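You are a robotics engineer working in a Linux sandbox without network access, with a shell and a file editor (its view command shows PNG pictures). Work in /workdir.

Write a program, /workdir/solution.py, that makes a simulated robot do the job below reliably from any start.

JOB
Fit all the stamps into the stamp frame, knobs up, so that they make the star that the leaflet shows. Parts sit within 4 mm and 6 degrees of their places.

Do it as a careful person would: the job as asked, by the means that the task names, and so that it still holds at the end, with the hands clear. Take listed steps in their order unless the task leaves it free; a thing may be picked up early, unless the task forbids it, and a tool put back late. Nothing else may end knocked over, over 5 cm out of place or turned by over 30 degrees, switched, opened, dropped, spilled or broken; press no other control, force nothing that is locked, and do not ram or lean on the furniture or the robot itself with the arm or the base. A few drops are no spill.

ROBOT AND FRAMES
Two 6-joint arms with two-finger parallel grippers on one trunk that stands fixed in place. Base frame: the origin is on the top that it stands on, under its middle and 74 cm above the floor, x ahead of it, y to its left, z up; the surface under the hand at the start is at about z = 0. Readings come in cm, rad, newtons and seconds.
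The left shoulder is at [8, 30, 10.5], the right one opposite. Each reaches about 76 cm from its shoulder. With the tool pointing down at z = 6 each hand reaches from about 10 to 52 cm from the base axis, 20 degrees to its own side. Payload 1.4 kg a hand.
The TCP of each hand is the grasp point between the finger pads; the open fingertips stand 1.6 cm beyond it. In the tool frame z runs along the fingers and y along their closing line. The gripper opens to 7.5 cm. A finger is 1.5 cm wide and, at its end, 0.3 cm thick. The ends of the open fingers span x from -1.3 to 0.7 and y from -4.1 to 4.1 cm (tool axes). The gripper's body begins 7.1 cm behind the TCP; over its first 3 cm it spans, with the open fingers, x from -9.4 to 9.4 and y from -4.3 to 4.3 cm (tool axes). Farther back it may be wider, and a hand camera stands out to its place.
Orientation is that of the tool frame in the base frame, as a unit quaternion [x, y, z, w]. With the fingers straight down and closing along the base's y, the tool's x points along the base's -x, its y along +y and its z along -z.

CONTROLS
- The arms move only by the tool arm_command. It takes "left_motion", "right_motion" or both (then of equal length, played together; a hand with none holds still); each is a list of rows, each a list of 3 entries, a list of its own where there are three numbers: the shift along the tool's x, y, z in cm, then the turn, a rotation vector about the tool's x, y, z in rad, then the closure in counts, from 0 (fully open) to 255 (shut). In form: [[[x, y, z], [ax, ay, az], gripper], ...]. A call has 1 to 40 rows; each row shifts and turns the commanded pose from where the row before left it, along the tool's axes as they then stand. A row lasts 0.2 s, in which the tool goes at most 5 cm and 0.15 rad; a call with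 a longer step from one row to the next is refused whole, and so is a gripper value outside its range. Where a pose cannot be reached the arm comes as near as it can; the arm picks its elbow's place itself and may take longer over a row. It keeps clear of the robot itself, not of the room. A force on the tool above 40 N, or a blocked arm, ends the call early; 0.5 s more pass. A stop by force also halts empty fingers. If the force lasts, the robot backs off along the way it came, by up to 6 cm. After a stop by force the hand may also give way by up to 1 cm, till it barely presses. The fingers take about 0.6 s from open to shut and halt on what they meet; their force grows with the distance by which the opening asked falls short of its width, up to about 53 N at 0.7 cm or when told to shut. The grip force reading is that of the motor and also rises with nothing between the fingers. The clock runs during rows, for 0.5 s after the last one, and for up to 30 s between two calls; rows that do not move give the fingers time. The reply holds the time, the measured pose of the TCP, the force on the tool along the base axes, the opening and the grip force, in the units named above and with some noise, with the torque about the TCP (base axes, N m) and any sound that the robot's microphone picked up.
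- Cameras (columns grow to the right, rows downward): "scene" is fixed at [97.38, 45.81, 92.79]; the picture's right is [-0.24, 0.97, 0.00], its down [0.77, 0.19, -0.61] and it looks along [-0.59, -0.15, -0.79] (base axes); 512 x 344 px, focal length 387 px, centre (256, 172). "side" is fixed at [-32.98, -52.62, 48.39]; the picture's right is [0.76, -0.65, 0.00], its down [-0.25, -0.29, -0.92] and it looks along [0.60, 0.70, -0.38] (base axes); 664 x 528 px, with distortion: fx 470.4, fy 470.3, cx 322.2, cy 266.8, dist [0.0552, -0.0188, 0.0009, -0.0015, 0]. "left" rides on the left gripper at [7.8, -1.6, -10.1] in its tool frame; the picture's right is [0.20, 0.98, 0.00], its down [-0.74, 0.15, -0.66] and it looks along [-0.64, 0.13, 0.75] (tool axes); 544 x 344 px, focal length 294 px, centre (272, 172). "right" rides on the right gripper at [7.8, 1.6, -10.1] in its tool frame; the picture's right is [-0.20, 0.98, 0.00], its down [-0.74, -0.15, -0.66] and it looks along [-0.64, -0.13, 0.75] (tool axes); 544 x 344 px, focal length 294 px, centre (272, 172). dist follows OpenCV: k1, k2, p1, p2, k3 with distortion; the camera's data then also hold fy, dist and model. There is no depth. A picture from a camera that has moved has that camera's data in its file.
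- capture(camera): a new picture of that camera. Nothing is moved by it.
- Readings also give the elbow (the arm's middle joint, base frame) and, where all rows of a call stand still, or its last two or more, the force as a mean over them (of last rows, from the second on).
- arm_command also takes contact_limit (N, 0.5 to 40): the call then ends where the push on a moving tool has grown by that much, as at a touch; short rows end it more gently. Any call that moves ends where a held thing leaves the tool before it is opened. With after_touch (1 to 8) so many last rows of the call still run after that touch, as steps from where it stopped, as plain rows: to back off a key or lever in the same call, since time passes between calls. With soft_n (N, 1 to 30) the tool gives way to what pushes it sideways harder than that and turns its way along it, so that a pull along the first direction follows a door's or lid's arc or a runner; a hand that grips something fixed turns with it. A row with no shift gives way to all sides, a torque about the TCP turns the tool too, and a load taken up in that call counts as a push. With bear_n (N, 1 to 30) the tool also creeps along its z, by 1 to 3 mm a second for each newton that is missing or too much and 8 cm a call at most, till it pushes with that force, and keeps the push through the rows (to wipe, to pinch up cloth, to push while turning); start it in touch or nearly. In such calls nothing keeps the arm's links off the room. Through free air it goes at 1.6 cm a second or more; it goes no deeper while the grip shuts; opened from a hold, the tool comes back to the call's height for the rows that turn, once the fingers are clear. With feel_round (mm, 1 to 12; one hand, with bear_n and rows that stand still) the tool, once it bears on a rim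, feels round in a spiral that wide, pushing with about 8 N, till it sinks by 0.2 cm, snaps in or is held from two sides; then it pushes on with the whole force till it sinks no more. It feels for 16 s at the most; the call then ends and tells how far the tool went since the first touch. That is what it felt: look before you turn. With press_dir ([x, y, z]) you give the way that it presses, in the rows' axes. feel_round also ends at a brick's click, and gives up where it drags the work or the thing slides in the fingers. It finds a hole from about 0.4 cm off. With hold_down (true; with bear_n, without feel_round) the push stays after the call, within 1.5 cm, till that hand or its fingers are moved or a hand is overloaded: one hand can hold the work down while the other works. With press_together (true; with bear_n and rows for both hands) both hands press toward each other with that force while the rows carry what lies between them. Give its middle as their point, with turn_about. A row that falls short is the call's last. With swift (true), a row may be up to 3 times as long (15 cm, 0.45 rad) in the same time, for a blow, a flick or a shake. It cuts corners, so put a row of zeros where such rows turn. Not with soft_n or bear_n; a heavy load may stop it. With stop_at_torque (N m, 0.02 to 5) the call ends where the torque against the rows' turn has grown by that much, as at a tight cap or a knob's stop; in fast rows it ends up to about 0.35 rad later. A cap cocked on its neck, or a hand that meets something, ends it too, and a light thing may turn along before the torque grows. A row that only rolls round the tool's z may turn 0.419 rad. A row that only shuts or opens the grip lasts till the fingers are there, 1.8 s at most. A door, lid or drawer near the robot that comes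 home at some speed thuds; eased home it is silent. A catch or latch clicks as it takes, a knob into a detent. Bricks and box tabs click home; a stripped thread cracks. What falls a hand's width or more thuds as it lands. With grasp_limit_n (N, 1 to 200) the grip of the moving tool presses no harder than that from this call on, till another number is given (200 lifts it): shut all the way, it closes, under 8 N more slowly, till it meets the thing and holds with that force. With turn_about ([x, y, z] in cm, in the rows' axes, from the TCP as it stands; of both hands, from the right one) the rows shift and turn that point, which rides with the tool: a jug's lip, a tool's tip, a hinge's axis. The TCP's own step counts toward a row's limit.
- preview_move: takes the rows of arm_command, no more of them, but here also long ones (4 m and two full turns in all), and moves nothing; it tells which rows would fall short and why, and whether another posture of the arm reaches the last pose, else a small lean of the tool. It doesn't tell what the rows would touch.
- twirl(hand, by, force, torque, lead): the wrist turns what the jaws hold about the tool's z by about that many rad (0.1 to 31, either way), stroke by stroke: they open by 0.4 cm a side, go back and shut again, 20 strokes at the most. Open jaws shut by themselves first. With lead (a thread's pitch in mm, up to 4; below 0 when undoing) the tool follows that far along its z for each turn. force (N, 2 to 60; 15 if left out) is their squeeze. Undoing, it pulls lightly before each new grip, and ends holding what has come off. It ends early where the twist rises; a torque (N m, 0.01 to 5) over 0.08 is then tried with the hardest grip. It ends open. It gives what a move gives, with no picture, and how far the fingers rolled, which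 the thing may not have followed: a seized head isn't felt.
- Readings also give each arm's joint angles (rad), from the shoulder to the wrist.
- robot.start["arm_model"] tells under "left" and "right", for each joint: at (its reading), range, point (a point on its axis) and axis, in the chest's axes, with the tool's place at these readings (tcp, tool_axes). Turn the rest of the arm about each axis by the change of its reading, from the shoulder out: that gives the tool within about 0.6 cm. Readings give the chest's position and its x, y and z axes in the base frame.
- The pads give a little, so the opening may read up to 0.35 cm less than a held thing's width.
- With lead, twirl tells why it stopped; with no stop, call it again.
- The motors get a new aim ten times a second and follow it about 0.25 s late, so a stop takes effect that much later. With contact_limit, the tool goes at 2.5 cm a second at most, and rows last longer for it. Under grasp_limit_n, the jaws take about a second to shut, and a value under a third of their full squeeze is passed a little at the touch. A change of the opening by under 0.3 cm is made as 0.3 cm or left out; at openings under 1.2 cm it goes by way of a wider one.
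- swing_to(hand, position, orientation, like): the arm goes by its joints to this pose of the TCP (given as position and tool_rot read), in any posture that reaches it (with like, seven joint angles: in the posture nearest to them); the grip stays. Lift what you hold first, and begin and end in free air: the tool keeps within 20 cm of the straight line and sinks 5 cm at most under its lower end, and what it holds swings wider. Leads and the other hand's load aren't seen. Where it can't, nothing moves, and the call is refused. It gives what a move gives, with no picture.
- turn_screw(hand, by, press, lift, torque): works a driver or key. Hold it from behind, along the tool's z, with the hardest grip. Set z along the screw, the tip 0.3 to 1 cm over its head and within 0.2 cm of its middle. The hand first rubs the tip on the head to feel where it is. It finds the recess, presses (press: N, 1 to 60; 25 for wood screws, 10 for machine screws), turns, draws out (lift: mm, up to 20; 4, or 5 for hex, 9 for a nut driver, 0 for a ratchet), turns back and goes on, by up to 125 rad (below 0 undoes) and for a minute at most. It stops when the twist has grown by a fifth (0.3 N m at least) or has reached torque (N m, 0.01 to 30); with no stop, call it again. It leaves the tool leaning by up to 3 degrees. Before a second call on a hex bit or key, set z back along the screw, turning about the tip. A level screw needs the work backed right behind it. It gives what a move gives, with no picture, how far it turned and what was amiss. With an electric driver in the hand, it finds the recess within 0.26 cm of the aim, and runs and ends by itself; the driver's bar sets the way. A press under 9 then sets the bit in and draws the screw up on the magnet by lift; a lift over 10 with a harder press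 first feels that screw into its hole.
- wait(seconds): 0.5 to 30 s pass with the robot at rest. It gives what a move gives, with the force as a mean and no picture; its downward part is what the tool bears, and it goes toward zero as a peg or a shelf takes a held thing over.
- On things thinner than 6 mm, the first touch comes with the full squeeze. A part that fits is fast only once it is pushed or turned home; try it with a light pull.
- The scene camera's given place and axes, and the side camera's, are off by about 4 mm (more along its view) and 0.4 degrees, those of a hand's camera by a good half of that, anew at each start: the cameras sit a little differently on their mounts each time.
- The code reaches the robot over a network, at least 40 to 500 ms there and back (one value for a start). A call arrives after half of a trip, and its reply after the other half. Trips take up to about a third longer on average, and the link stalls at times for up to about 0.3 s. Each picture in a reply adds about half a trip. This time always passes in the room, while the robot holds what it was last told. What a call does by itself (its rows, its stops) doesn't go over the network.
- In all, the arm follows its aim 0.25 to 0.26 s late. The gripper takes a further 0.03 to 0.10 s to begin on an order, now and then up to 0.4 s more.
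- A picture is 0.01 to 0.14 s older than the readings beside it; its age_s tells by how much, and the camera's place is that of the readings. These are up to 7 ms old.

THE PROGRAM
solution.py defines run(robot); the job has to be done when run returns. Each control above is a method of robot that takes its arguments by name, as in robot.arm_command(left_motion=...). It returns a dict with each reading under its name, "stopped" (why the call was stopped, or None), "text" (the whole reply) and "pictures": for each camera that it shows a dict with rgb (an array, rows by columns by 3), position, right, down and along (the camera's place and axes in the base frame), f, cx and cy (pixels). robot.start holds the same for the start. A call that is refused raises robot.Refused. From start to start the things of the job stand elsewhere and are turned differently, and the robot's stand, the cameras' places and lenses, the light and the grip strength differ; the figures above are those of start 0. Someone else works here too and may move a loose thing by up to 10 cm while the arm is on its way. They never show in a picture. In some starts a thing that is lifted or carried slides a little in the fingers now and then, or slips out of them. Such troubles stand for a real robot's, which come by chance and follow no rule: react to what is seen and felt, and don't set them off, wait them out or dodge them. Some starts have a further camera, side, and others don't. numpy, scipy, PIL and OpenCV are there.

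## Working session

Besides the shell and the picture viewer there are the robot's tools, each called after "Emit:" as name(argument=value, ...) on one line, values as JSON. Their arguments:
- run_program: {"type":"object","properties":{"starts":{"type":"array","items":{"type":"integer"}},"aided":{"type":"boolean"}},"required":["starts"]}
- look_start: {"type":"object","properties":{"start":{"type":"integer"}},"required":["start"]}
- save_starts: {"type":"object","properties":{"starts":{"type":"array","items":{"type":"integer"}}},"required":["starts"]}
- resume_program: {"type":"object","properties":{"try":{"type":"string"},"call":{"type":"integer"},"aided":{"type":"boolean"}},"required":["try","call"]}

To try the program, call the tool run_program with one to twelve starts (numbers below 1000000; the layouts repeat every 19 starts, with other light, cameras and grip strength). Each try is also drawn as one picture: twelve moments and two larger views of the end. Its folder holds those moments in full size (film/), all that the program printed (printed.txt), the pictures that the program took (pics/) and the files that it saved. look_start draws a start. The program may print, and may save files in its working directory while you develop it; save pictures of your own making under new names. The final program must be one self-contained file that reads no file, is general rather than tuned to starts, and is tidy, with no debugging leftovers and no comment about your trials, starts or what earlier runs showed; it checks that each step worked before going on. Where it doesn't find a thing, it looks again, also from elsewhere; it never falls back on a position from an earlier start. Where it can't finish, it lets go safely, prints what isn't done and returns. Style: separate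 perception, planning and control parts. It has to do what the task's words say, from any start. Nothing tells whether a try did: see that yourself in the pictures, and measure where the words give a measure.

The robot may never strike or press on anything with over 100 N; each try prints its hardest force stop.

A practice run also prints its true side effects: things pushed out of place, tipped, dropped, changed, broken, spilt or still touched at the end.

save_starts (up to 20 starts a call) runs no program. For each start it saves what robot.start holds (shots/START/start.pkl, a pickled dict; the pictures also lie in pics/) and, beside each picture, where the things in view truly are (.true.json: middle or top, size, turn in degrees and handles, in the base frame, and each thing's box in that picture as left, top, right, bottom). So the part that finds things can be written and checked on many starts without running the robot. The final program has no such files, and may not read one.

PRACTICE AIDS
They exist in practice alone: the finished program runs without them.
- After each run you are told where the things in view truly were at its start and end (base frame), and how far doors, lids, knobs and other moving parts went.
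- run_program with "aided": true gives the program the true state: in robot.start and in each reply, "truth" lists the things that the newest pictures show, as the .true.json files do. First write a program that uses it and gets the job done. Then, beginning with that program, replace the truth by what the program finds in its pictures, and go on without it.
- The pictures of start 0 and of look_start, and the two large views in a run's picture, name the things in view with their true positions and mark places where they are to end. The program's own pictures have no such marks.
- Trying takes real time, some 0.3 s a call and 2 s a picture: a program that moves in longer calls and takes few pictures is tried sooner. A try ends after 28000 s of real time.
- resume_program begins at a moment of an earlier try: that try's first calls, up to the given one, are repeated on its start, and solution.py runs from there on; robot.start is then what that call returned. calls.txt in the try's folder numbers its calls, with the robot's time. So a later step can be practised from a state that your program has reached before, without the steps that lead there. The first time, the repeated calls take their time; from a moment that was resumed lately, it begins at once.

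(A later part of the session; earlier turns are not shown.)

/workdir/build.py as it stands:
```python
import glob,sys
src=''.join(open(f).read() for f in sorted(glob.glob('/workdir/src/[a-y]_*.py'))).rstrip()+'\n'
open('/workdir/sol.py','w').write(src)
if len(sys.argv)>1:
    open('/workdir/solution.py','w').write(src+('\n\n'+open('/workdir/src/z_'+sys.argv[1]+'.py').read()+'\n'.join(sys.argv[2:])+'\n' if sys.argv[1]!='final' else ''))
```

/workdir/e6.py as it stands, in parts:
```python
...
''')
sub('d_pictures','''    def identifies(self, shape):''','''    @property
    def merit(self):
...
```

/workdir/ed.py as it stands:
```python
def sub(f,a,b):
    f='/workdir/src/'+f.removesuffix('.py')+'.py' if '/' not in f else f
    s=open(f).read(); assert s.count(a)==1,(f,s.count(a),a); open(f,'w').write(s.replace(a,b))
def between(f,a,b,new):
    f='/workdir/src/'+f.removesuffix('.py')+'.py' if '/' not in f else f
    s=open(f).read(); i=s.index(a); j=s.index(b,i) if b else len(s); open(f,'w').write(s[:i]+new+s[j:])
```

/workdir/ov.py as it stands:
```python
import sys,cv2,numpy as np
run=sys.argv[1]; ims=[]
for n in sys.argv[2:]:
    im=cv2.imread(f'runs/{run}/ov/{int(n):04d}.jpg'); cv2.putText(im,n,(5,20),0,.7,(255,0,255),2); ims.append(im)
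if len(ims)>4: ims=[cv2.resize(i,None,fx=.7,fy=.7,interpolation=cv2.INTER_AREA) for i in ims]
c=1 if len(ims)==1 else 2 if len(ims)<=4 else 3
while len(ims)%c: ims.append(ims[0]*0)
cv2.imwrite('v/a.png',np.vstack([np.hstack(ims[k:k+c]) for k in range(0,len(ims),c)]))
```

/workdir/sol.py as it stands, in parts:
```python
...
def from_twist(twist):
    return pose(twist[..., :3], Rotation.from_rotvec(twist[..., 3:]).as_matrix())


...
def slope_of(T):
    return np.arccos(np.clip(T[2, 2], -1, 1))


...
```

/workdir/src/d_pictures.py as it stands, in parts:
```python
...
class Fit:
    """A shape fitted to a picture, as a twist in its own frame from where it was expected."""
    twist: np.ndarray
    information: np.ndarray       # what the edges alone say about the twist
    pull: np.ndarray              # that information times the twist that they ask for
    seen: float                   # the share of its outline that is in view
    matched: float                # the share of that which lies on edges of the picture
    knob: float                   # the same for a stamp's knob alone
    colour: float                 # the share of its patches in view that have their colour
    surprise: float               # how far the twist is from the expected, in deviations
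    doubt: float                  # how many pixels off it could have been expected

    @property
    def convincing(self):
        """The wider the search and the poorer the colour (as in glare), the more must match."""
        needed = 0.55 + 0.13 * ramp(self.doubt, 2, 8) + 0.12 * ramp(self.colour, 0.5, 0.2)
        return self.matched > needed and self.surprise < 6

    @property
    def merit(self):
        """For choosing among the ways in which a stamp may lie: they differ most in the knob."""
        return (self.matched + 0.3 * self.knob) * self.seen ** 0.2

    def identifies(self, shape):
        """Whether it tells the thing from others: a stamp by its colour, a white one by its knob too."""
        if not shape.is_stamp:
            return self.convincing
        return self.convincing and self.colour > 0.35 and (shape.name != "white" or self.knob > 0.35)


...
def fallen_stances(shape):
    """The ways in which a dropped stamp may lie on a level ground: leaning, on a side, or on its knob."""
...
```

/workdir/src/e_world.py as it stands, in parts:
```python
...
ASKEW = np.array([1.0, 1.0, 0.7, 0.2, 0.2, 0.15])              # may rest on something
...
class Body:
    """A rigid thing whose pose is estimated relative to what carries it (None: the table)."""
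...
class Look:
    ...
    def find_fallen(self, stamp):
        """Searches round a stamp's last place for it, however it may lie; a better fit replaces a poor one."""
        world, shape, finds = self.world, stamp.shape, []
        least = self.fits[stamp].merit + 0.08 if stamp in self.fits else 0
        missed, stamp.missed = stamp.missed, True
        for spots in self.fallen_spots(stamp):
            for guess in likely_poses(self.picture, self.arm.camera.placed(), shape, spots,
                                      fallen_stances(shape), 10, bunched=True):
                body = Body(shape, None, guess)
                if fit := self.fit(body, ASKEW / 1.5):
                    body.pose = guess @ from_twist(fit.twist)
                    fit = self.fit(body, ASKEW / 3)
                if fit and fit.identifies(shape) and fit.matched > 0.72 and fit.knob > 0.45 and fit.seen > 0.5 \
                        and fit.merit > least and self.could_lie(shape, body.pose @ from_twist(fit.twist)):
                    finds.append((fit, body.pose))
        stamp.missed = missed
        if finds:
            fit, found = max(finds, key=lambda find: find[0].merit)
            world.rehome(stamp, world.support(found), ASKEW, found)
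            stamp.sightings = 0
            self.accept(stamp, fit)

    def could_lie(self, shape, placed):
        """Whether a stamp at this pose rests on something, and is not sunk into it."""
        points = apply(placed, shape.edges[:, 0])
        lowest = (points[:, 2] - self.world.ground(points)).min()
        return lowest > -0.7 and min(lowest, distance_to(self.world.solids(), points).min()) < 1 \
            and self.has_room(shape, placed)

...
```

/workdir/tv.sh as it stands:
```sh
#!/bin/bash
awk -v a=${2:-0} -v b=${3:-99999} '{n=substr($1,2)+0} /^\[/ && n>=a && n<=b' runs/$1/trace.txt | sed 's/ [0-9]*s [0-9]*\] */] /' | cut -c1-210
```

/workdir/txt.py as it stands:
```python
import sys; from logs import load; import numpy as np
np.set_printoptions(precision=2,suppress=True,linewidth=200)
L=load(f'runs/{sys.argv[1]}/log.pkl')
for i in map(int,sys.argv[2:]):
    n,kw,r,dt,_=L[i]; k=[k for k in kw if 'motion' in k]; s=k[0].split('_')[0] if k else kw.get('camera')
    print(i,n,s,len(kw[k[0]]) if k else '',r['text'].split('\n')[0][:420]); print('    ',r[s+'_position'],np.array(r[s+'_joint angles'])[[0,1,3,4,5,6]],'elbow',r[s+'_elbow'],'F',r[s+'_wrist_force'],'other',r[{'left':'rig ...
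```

```bash
cd /workdir; export OMP_NUM_THREADS=1; cat > e7.py <<'EOF'
from ed import *
between('d_pictures','''    @property
    def merit(self):''','''    def identifies(''','''    def merit(self, expected):
        """For choosing among the ways in which a stamp may lie; flat or on a side is the likeliest."""
        stable = abs(np.sin(2 * slope_of(expected @ from_twist(self.twist)))) < 0.17
        return (self.matched + 0.3 * self.knob) * self.seen ** 0.2 + 0.1 * stable

''')
sub('e_world','''self.fits[stamp].merit + 0.08 if''','''self.fits[stamp].merit(stamp.pose) + 0.08 if''')
between('e_world','''                                      fallen_stances(shape), 10, bunched=True):''','''        stamp.missed = missed
''','''                                      fallen_stances(shape), 24, bunched=True):
                body = Body(shape, None, guess)
                for slack in (ASKEW / 1.5, ASKEW / 2):
                    if fit := self.fit(body, slack):
                        body.pose = body.pose @ from_twist(fit.twist)
                fit = fit and fit.matched > 0.6 and self.could_lie(shape, body.pose) and self.fit(body, ASKEW / 6)
                if fit and fit.identifies(shape) and fit.matched > 0.72 and fit.knob > 0.45 and fit.seen > 0.5:
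                    finds.append((fit.merit(body.pose), fit, body.pose))
''')
sub('e_world','''        if finds:
            fit, found = max(finds, key=lambda find: find[0].merit)
''','''        merit, fit, found = max(finds, key=lambda find: find[0], default=(0, None, None))
        if merit > least:
''')
EOF
python e7.py; python build.py;  (timeout 560 python ft.py 0/2 > o1.txt 2>&1 &); time timeout 560 python ft.py 1/2 > o2.txt 2>&1; sleep 10; cat o1.txt o2.txt | sed 's/ -//g; s/[0-9]*:ok([^)]*)/+/g'
```

```text
0 red 442:WRONG(2.4,94|m81k50s56) + + + + 466:WRONG(3.0,79|m79k52s79)
1 red 720:none(v1.0,d30) + + + + + + + + + 854:none(v1.0,d22) + 862:none(v0.5,d29) + 932:none(v0.5,d24) +
2 red + +
3 teal + +
4 yellow + + + + +
5 teal +
6 teal + +
0 red + + + + + + +
1 red + + + + + + + + + + + + + +
2 red + +
3 teal + +
4 yellow + + + + + +
5 teal +
6 teal + +
real	2m4.250s
user	2m2.075s
sys	0m0.704s
```

```bash
cd /workdir; ./tv.sh 013_start1010 693 712; python txt.py 013_start1010 696 698 699 700 701 | cut -c1-200; python ov.py 013_start1010 697 703
```

```text
[693] FOUND teal#96(48.8,14.9,-0.00,-134/0.0) 2 0.91 0.5 [48.81 14.93  2.  ]
[693] look l [38.09 14.02 15.05] fr100 bl99 re81 te91 wh97 te98 bl84 re89 le85 |   
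[693] PICK left teal#96(48.8,14.9,-0.00,-134/0.0) tilt 10 cost 2.26 -> [ 3.39 -6.77]
[695] look l [46.02 15.38 11.33] te95 le77 |   
[697] look l [48.47 14.95  6.04] te95 le82 |   
[701] SETBACK the fingers did not get to the knob
[702] grip 3.48 3.48
[704] look l [48.97 14.94 10.94] te98 le74 |   
[704] PICK left teal#96(48.8,15.0,-0.00,-134/0.0) tilt 20 cost 3.88 -> [ 3.39 -6.77]
[706] look l [44.96 18.81 10.46] te93 fr100 bl91 |   
[708] look l [48.74 15.51  7.22] te96 le75 |   
[710] grip 0 1.25
[712] look l [48.73 15.22 10.83] teH87 le74 |  teal#96(48.9,15.1,7.30,-135/0.1) [-0.04  0.01  0.53]
[712] PUT left teal#96(48.9,15.1,7.30,-135/0.1) tilt 20 cost 1.96 -> [ 3.39 -6.77]
696 arm_command left 5 t: 926.1
     [49.64, 13.81, 6.46] [0.37 0.78 0.98 1.17 1.62 0.04] elbow [25.1, 22.59, 29.41] F [3.1, -1.7, -0.4] other [16.32, -60.06, 28.84]
698 arm_command left 2 t: 927.5
     [49.99, 13.77, 4.88] [0.37 0.75 1.08 1.06 1.62 0.04] elbow [24.7, 22.7, 29.7] F [6.7, -3.7, 5.8] other [16.33, -60.06, 28.84]
699 arm_command left 1 t: 928.3
     [50.01, 13.74, 4.69] [0.37 0.76 1.08 1.06 1.62 0.04] elbow [24.7, 22.7, 29.7] F [-1.1, -0.5, 3.7] other [16.32, -60.06, 28.84]
700 arm_command left 1 t: 929.1
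     [50.01, 13.73, 4.68] [0.37 0.76 1.08 1.06 1.62 0.04] elbow [24.7, 22.7, 29.7] F [-0.1, -0.6, 4.7] other [16.32, -60.06, 28.84]
701 arm_command left 1 t: 930.0
     [50.01, 13.72, 4.67] [0.37 0.76 1.08 1.06 1.62 0.04] elbow [24.7, 22.7, 29.7] F [2.3, -2.1, 7.1] other [16.32, -60.06, 28.83][ WARN:0@0.014] global loadsave.cpp:275 findDecoder imread_('runs/013_start1010/ov/0703.jpg'): can't open/read file: check file path/integrity
Traceback (most recent call last):
  File "/workdir/ov.py", line 8, in <module>
    cv2.imwrite('v/a.png',np.vstack([np.hstack(ims[k:k+c]) for k in range(0,len(ims),c)]))
                                     ~~~~~~~~~^^^^^^^^^^^^
ValueError: all the input arrays must have same number of dimensions, but the array at index 0 has 3 dimension(s) and the array at index 1 has 1 dimension(s)
```

View /workdir/v/a.png

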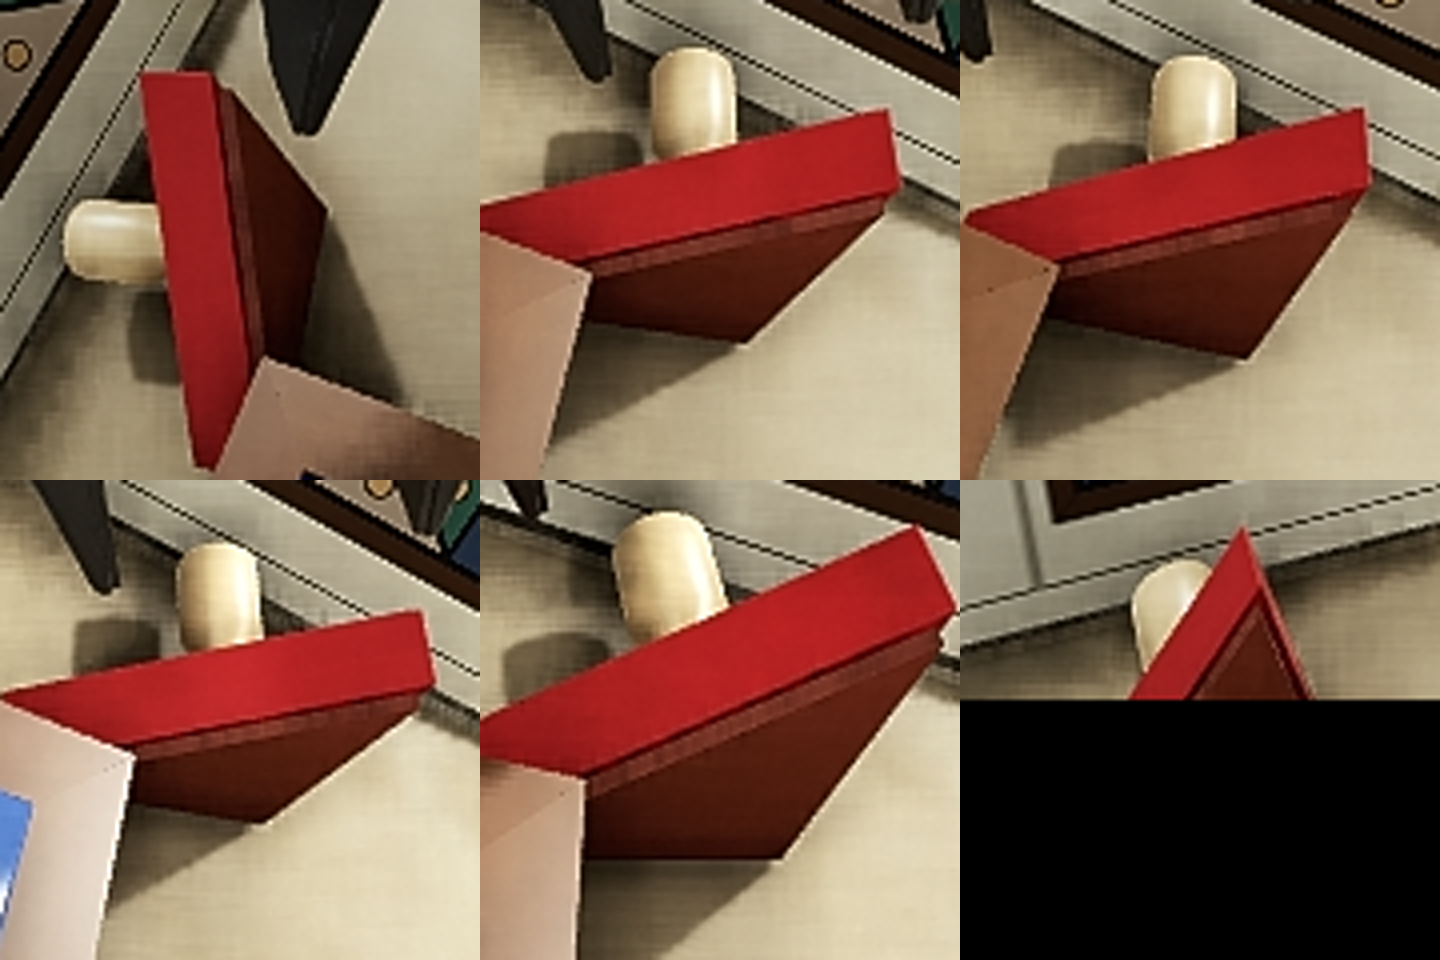

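```bash
cd /workdir; ls; wc -l src/*.py; cat build.py; ls runs | tail -30
```

```text
build.py
c1.txt
c2.txt
cache
cal.py
cal0.pkl
cal1.pkl
cal2.pkl
cal2.py
common.py
e1.py
e1.txt
e2.py
e2.txt
e3.py
e4.py
e5.py
e6.py
e7.py
ed.py
ends.py
ev.py
fa.pkl
fa.txt
fb.pkl
fb.txt
fit0.py
fr1.py
fr2.pkl
fr2.py
fr3.py
ft.py
kin0.py
lift.py
logs.py
mk.py
mock.py
mont.py
o1.txt
o2.txt
o3.txt
o30.txt
o34.txt
o35.txt
ov.py
p1.py
p2.py
p3.py
pics
pl.py
rec.py
rp.py
runs
shots
slip.py
sol.py
solution.py
solution_dev_old.py
src
src_bak_ctx3
start0
t1.py
t10.py
t11.py
t12.py
t13.py
t14.py
t15.py
t16.py
t17.py
t18.py
t19.py
t2.py
t20.py
t21.py
t22.py
t23.py
t24.py
t25.py
t26.py
t27.py
t28.py
t29.py
t3.py
t30.py
t31.py
t32.py
t33.py
t34.py
t35.py
t36.py
t37.py
t38.py
t39.py
t4.py
t4b.py
t5.py
t6.py
t7.py
t8.py
t9.py
tr.sh
tv.sh
txt.py
v
var.py
viz.py
wc.py
zm.py
   140 src/a_geometry.py
   151 src/b_things.py
    93 src/c_robot.py
   290 src/d_pictures.py
   575 src/e_world.py
   232 src/f_paths.py
   321 src/g_moves.py
   461 src/h_control.py
    85 src/z_dev.py
    30 src/z_steps.py
  2378 total
import glob,sys
src=''.join(open(f).read() for f in sorted(glob.glob('/workdir/src/[a-y]_*.py'))).rstrip()+'\n'
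open('/workdir/sol.py','w').write(src)
if len(sys.argv)>1:
    open('/workdir/solution.py','w').write(src+('\n\n'+open('/workdir/src/z_'+sys.argv[1]+'.py').read()+'\n'.join(sys.argv[2:])+'\n' if sys.argv[1]!='final' else ''))
005_start3
006_start10
006_start3
007_start10
007_start3
008_start10
009_start1
009_start3
010_start0
010_start2
010_start4
010_start7
011_start19
011_start24
011_start25
011_start26
011_start27
011_start36
012_start20
012_start28
012_start29
012_start30
012_start31
012_start32
012_start33
012_start34
012_start35
012_start37
013_start1009
013_start1010
```

```bash
cd /workdir; cat src/a_geometry.py src/b_things.py src/c_robot.py
```

```text
"""Fits the 17 stamps into the stamp frame so that they make the star of the leaflet.

Perception fits models of the frame, the stamps and the leaflet to the hand cameras' pictures
and calibrates the arms from the same fits. Planning chooses arms, grips and free paths.
Control carries each stamp to its place under the camera's watch and checks the result.
Lengths are in cm, angles in rad, poses are 4 x 4 matrices in the base frame.
"""
import collections
import functools
import itertools
from dataclasses import dataclass, replace

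import cv2
import numpy as np
from scipy.spatial.transform import Rotation

# ======================================================================================
# Geometry
# ======================================================================================

X, Y, Z = AXES = np.eye(3)
QUARTER = np.pi / 2


def norm(vectors):
    return np.linalg.norm(vectors, axis=-1)


def unit(vectors):
    return vectors / np.maximum(norm(vectors), 1e-9)[..., None]


def stack(*columns):
    return np.stack(np.broadcast_arrays(*columns), -1).astype(float)


def skew(v):
    return np.array([[0, -v[2], v[1]], [v[2], 0, -v[0]], [-v[1], v[0], 0]])


def about(axis, angle):
    """Rotation matrices about one axis, for an angle or an array of angles."""
    angle, k = np.asarray(angle, float)[..., None, None], skew(axis)
    return AXES + np.sin(angle) * k + (1 - np.cos(angle)) * (k @ k)


def pose(position=(0, 0, 0), rotation=AXES):
    position = np.asarray(position, float)
    T = np.zeros(np.broadcast_shapes(position.shape[:-1], rotation.shape[:-2]) + (4, 4))
    T[..., :3, :3], T[..., :3, 3], T[..., 3, 3] = rotation, position, 1
    return T


def level_pose(x, y, yaw, z=0.0):
    return pose(stack(x, y, z), about(Z, yaw))


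def inverse(T):
    back = np.swapaxes(T[..., :3, :3], -1, -2)
    return pose(-(back @ T[..., :3, 3:])[..., 0], back)


def apply(T, points):
    """Points (n, 3) as placed by a pose or by each of an array of poses."""
    return points @ np.swapaxes(T[..., :3, :3], -1, -2) + T[..., None, :3, 3]


def from_twist(twist):
    return pose(twist[..., :3], Rotation.from_rotvec(twist[..., 3:]).as_matrix())


def to_twist(T):
    return np.concatenate([T[..., :3, 3], Rotation.from_matrix(T[..., :3, :3]).as_rotvec()], -1)


def adjoint(T):
    R = T[:3, :3]
    return np.block([[R, skew(T[:3, 3]) @ R], [0 * R, R]])


def yaw_of(T):
    return np.arctan2(T[1, 0] - T[0, 1], T[0, 0] + T[1, 1])


def slope_of(T):
    return np.arccos(np.clip(T[2, 2], -1, 1))


def square(side):
    return np.array([[-1, -1], [1, -1], [1, 1], [-1, 1]]) * side / 2


def triangle(height):
    """A right-angled triangle about its centroid, the right angle toward +y."""
    return np.array([[-1, -1 / 3], [1, -1 / 3], [0, 2 / 3]]) * height


def circle(radius, count=10):
    angle = np.arange(count) * 2 * np.pi / count
    return radius * stack(np.cos(angle), np.sin(angle))


def at_height(outline, z):
    return stack(outline[:, 0], outline[:, 1], z)


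def prism(outline, bottom, top):
    """A convex solid as 12 planes (outward normal, offset), from a counter-clockwise outline."""
    sides = np.roll(outline, -1, 0) - outline
    normals = unit(stack(sides[:, 1], -sides[:, 0], 0))
    planes = np.vstack([np.c_[normals, (normals[:, :2] * outline).sum(1)],
                        [0, 0, 1, top], [0, 0, -1, -bottom]])
    return np.resize(planes, (12, 4))


def box(x, y, z):
    return prism(np.array([[x[0], y[0]], [x[1], y[0]], [x[1], y[1]], [x[0], y[1]]], float), *z)


def move_solids(T, solids, growth=0.0):
    normals = solids[..., :3] @ T[:3, :3].T
    return np.concatenate([normals, (solids[..., 3] + normals @ T[:3, 3] + growth)[..., None]], -1)


def distance_to(solids, points):
    """A lower bound of each point's distance from the nearest solid, negative inside one."""
    heights = points @ solids[..., :3].reshape(-1, 3).T - solids[..., 3].ravel()
    return heights.reshape(points.shape[:-1] + solids.shape[:2]).max(-1).min(-1)


def in_sight(eye, points, solids):
    """Which of the points can be seen from the eye past the solids."""
    room = solids[..., 3] - solids[..., :3] @ eye
    rate = np.tensordot(points - eye, solids[..., :3], (1, 2))
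    crossing = room / np.where(np.abs(rate) < 1e-9, 1e-9, rate)
    enters = np.where(rate < -1e-9, crossing, 0).max(-1)
    leaves = np.where(rate < -1e-9, 1, crossing).min(-1)
    return ~(enters < np.minimum(leaves, 1)).any(-1)


# ======================================================================================
# The things of the job
# ======================================================================================

PITCH = 5.08                      # the star is drawn on a grid of 4 x 4 such cells
PAD, PLATE, NECK, KNOB_TOP = 0.33, 1.6, 2.2, 4.0     # how high the parts of a stamp reach
KNOB_RADIUS, KNOB_MIDDLE = 0.74, 3.05
FRAME_OUTER, FRAME_MOUTH, FRAME_INNER = 23.24, 20.72, 20.43
FRAME_FOOT, FRAME_FLOOR, FRAME_RIM = 0.36, 1.6, 2.52
LEAFLET_WIDTH, LEAFLET_HEIGHT, LEAFLET_LEAN = 42.0, 29.7, np.radians(30)
PLAN_MIDDLE, PLAN_SIDE = np.array([14.95, 6.5]), 9.2    # the leaflet's view from above
ORDER = ("blue", "white", "red", "teal", "yellow")      # the leaflet's steps


@dataclass(eq=False)
class Shape:
    """What a thing looks like and what room it takes, in its own frame."""
    name: str
    edges: np.ndarray             # samples (n, 3, 3): point, tangent, way faced times its trust
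    patches: dict                 # colour -> points on the thing that show it
    solids: np.ndarray
    around: np.ndarray = None     # points beside the thing
    bulk: np.ndarray = None       # what the fingers keep their margin from
    outline: np.ndarray = None    # a stamp's plate
    turns: int = 1                # it looks the same in so many turns about z
    underside: np.ndarray = None  # a stamp's edges as they are seen from below

    @property
    def radius(self):
        return norm(self.edges[:, 0, :2]).max()

    @property
    def like_turns(self):
        return level_pose(0, 0, 2 * np.pi * np.arange(self.turns) / self.turns)

    @property
    def is_stamp(self):
        return self.outline is not None


def plate_corners(shape, placed):
    return apply(placed, at_height(shape.outline, 0))


def tumbled(placed):
    return slope_of(placed) > 0.45


def edge_samples(corners, step, facing=None, closed=True, trust=1.0):
    """Samples along a polygon's sides; without facing, each faces outward."""
    samples = []
    for a, b in zip(corners, np.roll(corners, -1, 0) if closed else corners[1:]):
        count, along = max(1, round(norm(b - a) / step)), unit(b - a)
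        faces = trust * (np.cross(along, Z) if facing is None else facing)
        samples += [(a + (b - a) * (k + 0.5) / count, along, faces) for k in range(count)]
    return np.array(samples)


def stamp_shape(colour, outline, turns):
    """The edge between the plate's top and a side in view is blurred by a chamfer and a label."""
    size = norm(outline).max()
    uprights = [(np.r_[corner - 0.06 * unit(corner), z], Z, unit(np.r_[corner, 0]))
                for corner in outline for z in (0.7, 1.0, 1.3)]
    foot = edge_samples(at_height(outline, PAD), size / 10, trust=0.5)
    edges = np.vstack([edge_samples(at_height(outline[::-1], PLATE), size / 10),
                       edge_samples(at_height(outline, PLATE + 0.03), size / 10, trust=0.15), foot, uprights,
                       edge_samples(at_height(circle(0.66, 12)[::-1], KNOB_TOP), 1),
                       edge_samples(at_height(circle(0.42), PLATE), 1)])
    underside = np.vstack([edge_samples(at_height(outline, PLATE), size / 10), foot, uprights,
                           edge_samples(at_height(outline * (1 - 0.25 / size), 0), size / 10, -Z),
                           edge_samples(at_height(circle(0.62, 12), KNOB_TOP - 0.05), 1)])
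    face = np.vstack([edge_samples(at_height(outline * scale, PLATE), size / 4)[:, 0]
                      for scale in (0.82, 0.62)])
    rim = edge_samples(at_height(outline, (PAD + PLATE) / 2), size / 3)
    knob = prism(circle(KNOB_RADIUS + 0.04), NECK, KNOB_TOP)
    solids, bulk = (np.array([prism(outline, PAD, top), knob]) for top in (PLATE, PLATE - 0.3))
    around = rim[:, 0] + 1.1 * rim[:, 2]
    return Shape(colour, edges, {colour: face}, solids, around, bulk, outline, turns, underside)


def frame_shape():
    outer, inner = FRAME_OUTER / 2, FRAME_INNER / 2
    edges = np.vstack([edge_samples(at_height(square(FRAME_OUTER), FRAME_RIM), 0.7, Z),
                       edge_samples(at_height(square(FRAME_OUTER), FRAME_FOOT), 1.0),
                       edge_samples(at_height(square(FRAME_MOUTH), FRAME_RIM), 1.0, Z),
                       edge_samples(at_height(square(FRAME_INNER)[::-1], FRAME_FLOOR), 1.5)])
    wall = box((inner + 0.15, outer), (-outer, outer), (FRAME_FOOT, FRAME_RIM))
    solids = [move_solids(level_pose(0, 0, k * QUARTER), wall) for k in range(4)]
    solids.append(prism(square(FRAME_OUTER), FRAME_FOOT, FRAME_FLOOR))
    rim = edge_samples(at_height(square(outer + inner), FRAME_RIM), 1.5)[:, 0]
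    around = edge_samples(at_height(square(FRAME_OUTER + 4), 1.4), 2.0)[:, 0]
    return Shape("frame", edges, {"wood": rim}, np.array(solids), around, np.array(solids), turns=4)


def on_leaflet(points):
    """From cm right of the leaflet's middle and up from its foot into the leaflet's frame."""
    right, up = np.asarray(points, float).T
    return stack(up * np.sin(LEAFLET_LEAN), -right, up * np.cos(LEAFLET_LEAN) + 0.3)


def leaflet_shape():
    half, scale = LEAFLET_WIDTH / 2, PLAN_SIDE / FRAME_OUTER
    front = np.array([-np.cos(LEAFLET_LEAN), 0, np.sin(LEAFLET_LEAN)])
    sketch = np.array([[0.0, 4.63], [7.5, 3.27], [9.36, 9.75], [1.84, 10.95]])
    sketches = [sketch + shift for shift in ((0, 0), (-9.7, -1.4), (-19.9, -1.4))]
    border = [[-half, 14], [-half, 0], [half, 0], [half, 14]]
    drawings = [square(PLAN_SIDE) + PLAN_MIDDLE] + sketches
    edges = np.vstack([edge_samples(on_leaflet(border), 1.5, front, closed=False)] +
                      [edge_samples(on_leaflet(lines), 1.0, front) for lines in drawings])
    middles = [PLAN_MIDDLE, sketches[0].mean(0) + [0, 0.3], sketches[1].mean(0) + [0, 1.2]]
    patches = {"yellow": on_leaflet(np.vstack([square(1.6) + middle for middle in middles])),
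               "blue": on_leaflet(np.vstack([square(1.2) + corner + PLAN_MIDDLE
                                             for corner in square(3 * PITCH * scale)]))}
    top = on_leaflet([[0, LEAFLET_HEIGHT]])[0]
    solid = box((0, top[0] + 2), (-half, half), (0, top[2]))
    solid[-1] = np.r_[front, 0]
    return Shape("leaflet", edges, patches, solid[None])


STAMPS = {"blue": stamp_shape("blue", square(4.99), 4),
          "white": stamp_shape("white", triangle(4.97), 1),
          "red": stamp_shape("red", triangle(3.48), 1),
          "teal": stamp_shape("teal", triangle(3.48), 1),
          "yellow": stamp_shape("yellow", square(10.07), 4)}
FRAME, LEAFLET = frame_shape(), leaflet_shape()


@dataclass(eq=False)
class Place:
    """A stamp's place, as poses in the frame."""
    colour: str
    nominal: np.ndarray
    target: np.ndarray            # a little toward the rim, which leaves room for later stamps


def star_places(red_on_right=True):
    """The 17 places in the leaflet's order. Right is as seen from the middle toward a wall."""
    def place(colour, side, x, y, yaw, outward):
        return Place(colour, *(level_pose(0, 0, side * QUARTER) @
                               level_pose(x * PITCH + dx, y * PITCH + dy, yaw, FRAME_FLOOR)
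                               for dx, dy in ((0, 0), outward)))

    places = [place("yellow", 0, 0, 0, 0, (0, 0))]
    for side in range(4):
        places.append(place("blue", side, 1.5, 1.5, 0, (0.1, 0.1)))
        places.append(place("white", side, 0, 5 / 3, np.pi, (0, 0.11)))
        for colour, s in (("red", 1), ("teal", -1)) if red_on_right else (("red", -1), ("teal", 1)):
            places.append(place(colour, side, s * 2 / 3, 4 / 3, np.pi + s * np.pi / 4, (s * 0.07, 0.17)))
    return sorted(places, key=lambda p: ORDER.index(p.colour))


# ======================================================================================
# The robot's build
# ======================================================================================

SHOULDER, UPPER_ARM, FOREARM, WRIST_LINK, ELBOW_BEND = (2.0, 10.5), 26.4, 25.22, 7.4, 0.24
WRIST = np.array([[-4.44, 0, -16.6]])        # where the last two axes meet, in the tool frame
DOWN = np.diag([-1.0, 1, -1])                # fingers down, camera on the side of the robot
FULL_OPENING = 7.5
# A finger's cross-sections from its tip up: z, x of its back, x of its front, thickness.
FINGER = np.array([[1.57, -0.02, 0.69, 0.15], [1.26, -0.69, 0.7, 0.2], [-0.03, -1.79, 0.72, 0.42],
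                   [-1.49, -2.76, 0.75, 0.67], [-4.73, -4.9, 0.82, 1.95], [-6.6, -8.5, 0.9, 2.6],
                   [-9.0, -8.5, 0.9, 2.6]])


def chain(base, q):
    """The tool's pose and a point and the direction of each joint's axis, for joint angles q."""
    heading = about(Z, -q[..., 0])
    out, sideways = heading[..., 0], heading[..., 1]
    pitch = np.cumsum(q[..., 1:4], -1)
    points = [base + 0 * out, base + SHOULDER[0] * out + SHOULDER[1] * Z]
    for length, angle in ((UPPER_ARM, pitch[..., :1]), (FOREARM, pitch[..., 1:2] - ELBOW_BEND),
                          (WRIST_LINK, pitch[..., 2:])):
        points.append(points[-1] + length * (np.sin(angle) * out + np.cos(angle) * Z))
    wrist = heading @ about(Y, pitch[..., 2] - np.pi)
    tool = wrist @ about(X, q[..., 4] - QUARTER) @ about(Z, q[..., 5]) @ DOWN
    axes = [0 * out - Z, sideways, sideways, sideways, wrist[..., 0], -tool[..., 2]]
    return (pose(points[-1] - tool @ WRIST[0], tool),
            np.stack(points + points[-1:], -2), np.stack(axes, -2))


def joints_of(base, tool):
    """The joint angles that put the tool at this pose; beyond reach the arm is stretched."""
    wrist = apply(tool, WRIST)[..., 0, :] - base
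    azimuth = np.arctan2(wrist[..., 1], wrist[..., 0])
    M = about(Z, -azimuth) @ tool[..., :3, :3] @ DOWN
    pitch = np.pi + np.arctan2(M[..., 0, 2], M[..., 2, 2])
    out = norm(wrist[..., :2]) - WRIST_LINK * np.sin(pitch) - SHOULDER[0]
    up = wrist[..., 2] - WRIST_LINK * np.cos(pitch) - SHOULDER[1]
    bend = np.arccos(np.clip((out ** 2 + up ** 2 - UPPER_ARM ** 2 - FOREARM ** 2)
                             / (2 * UPPER_ARM * FOREARM), -1, 1))
    shoulder = np.arctan2(out, up) - np.arctan2(FOREARM * np.sin(bend),
                                                UPPER_ARM + FOREARM * np.cos(bend))
    return stack(-azimuth, shoulder, bend + ELBOW_BEND, pitch - shoulder - bend - ELBOW_BEND,
                 QUARTER - np.arcsin(np.clip(M[..., 1, 2], -1, 1)),
                 np.arctan2(M[..., 1, 0], M[..., 1, 1]))


def tool_pose(position, heading, tilt=0.0):
    """Fingers down and closing level, then tilted so that they point along the heading."""
    return pose(position, about(Z, heading) @ about(Y, -tilt) @ DOWN)


def squared(grip):
    """The tool's pose in a stamp's frame once the closing pads have stood the knob up between them."""
    on_knob = abs(grip[2, 1]) < 0.7
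    turn = about(unit(np.cross(Z, grip[:3, 1])), np.arcsin(on_knob * grip[2, 1]))
    return pose(KNOB_MIDDLE * Z, turn) @ pose(-KNOB_MIDDLE * Z) @ grip


def read_pose(reply, side):
    return pose(reply[side + "_position"],
                Rotation.from_quat(reply[side + "_tool_rot"]).as_matrix())


def finger_corners(opening, sign):
    """Corners (section, corner, 3) of one finger: inner back, inner front, outer front and back."""
    z, back, front, thickness = FINGER.T
    inner, outer = sign * opening / 2, sign * (opening / 2 + thickness)
    return np.stack([stack(back, inner, z), stack(front, inner, z),
                     stack(front, outer, z), stack(back, outer, z)], 1)


def fingers_shape(opening):
    """The fingers' outline as the hand's camera sees it."""
    edges = []
    for sign in (1, -1):
        corners = finger_corners(opening, sign)
        line = np.vstack([corners[3::-1, 0], corners[:5, 2]])
        edges.append(edge_samples(line, 0.25, X, closed=False))
    return Shape("fingers", np.vstack(edges), {}, np.zeros((0, 12, 4)))


def hand_hulls(opening):
    """Convex point sets, in the tool frame, that cover what the hand hides from its camera."""
    rail = (-9, 0.8), (-5, 5), (-7.4, -9)
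    carriage = (-9, 0.8), (opening / 2 - 3.9, opening / 2 + 3), (-6.65, -9)
    hulls = [np.array(list(itertools.product(*extent))) for extent in (rail, carriage)]
    for sign in (1, -1):
        corners = finger_corners(opening, sign)
        hulls += [corners[k:k + 2].reshape(-1, 3) for k in range(len(corners) - 1)]
    return hulls
```

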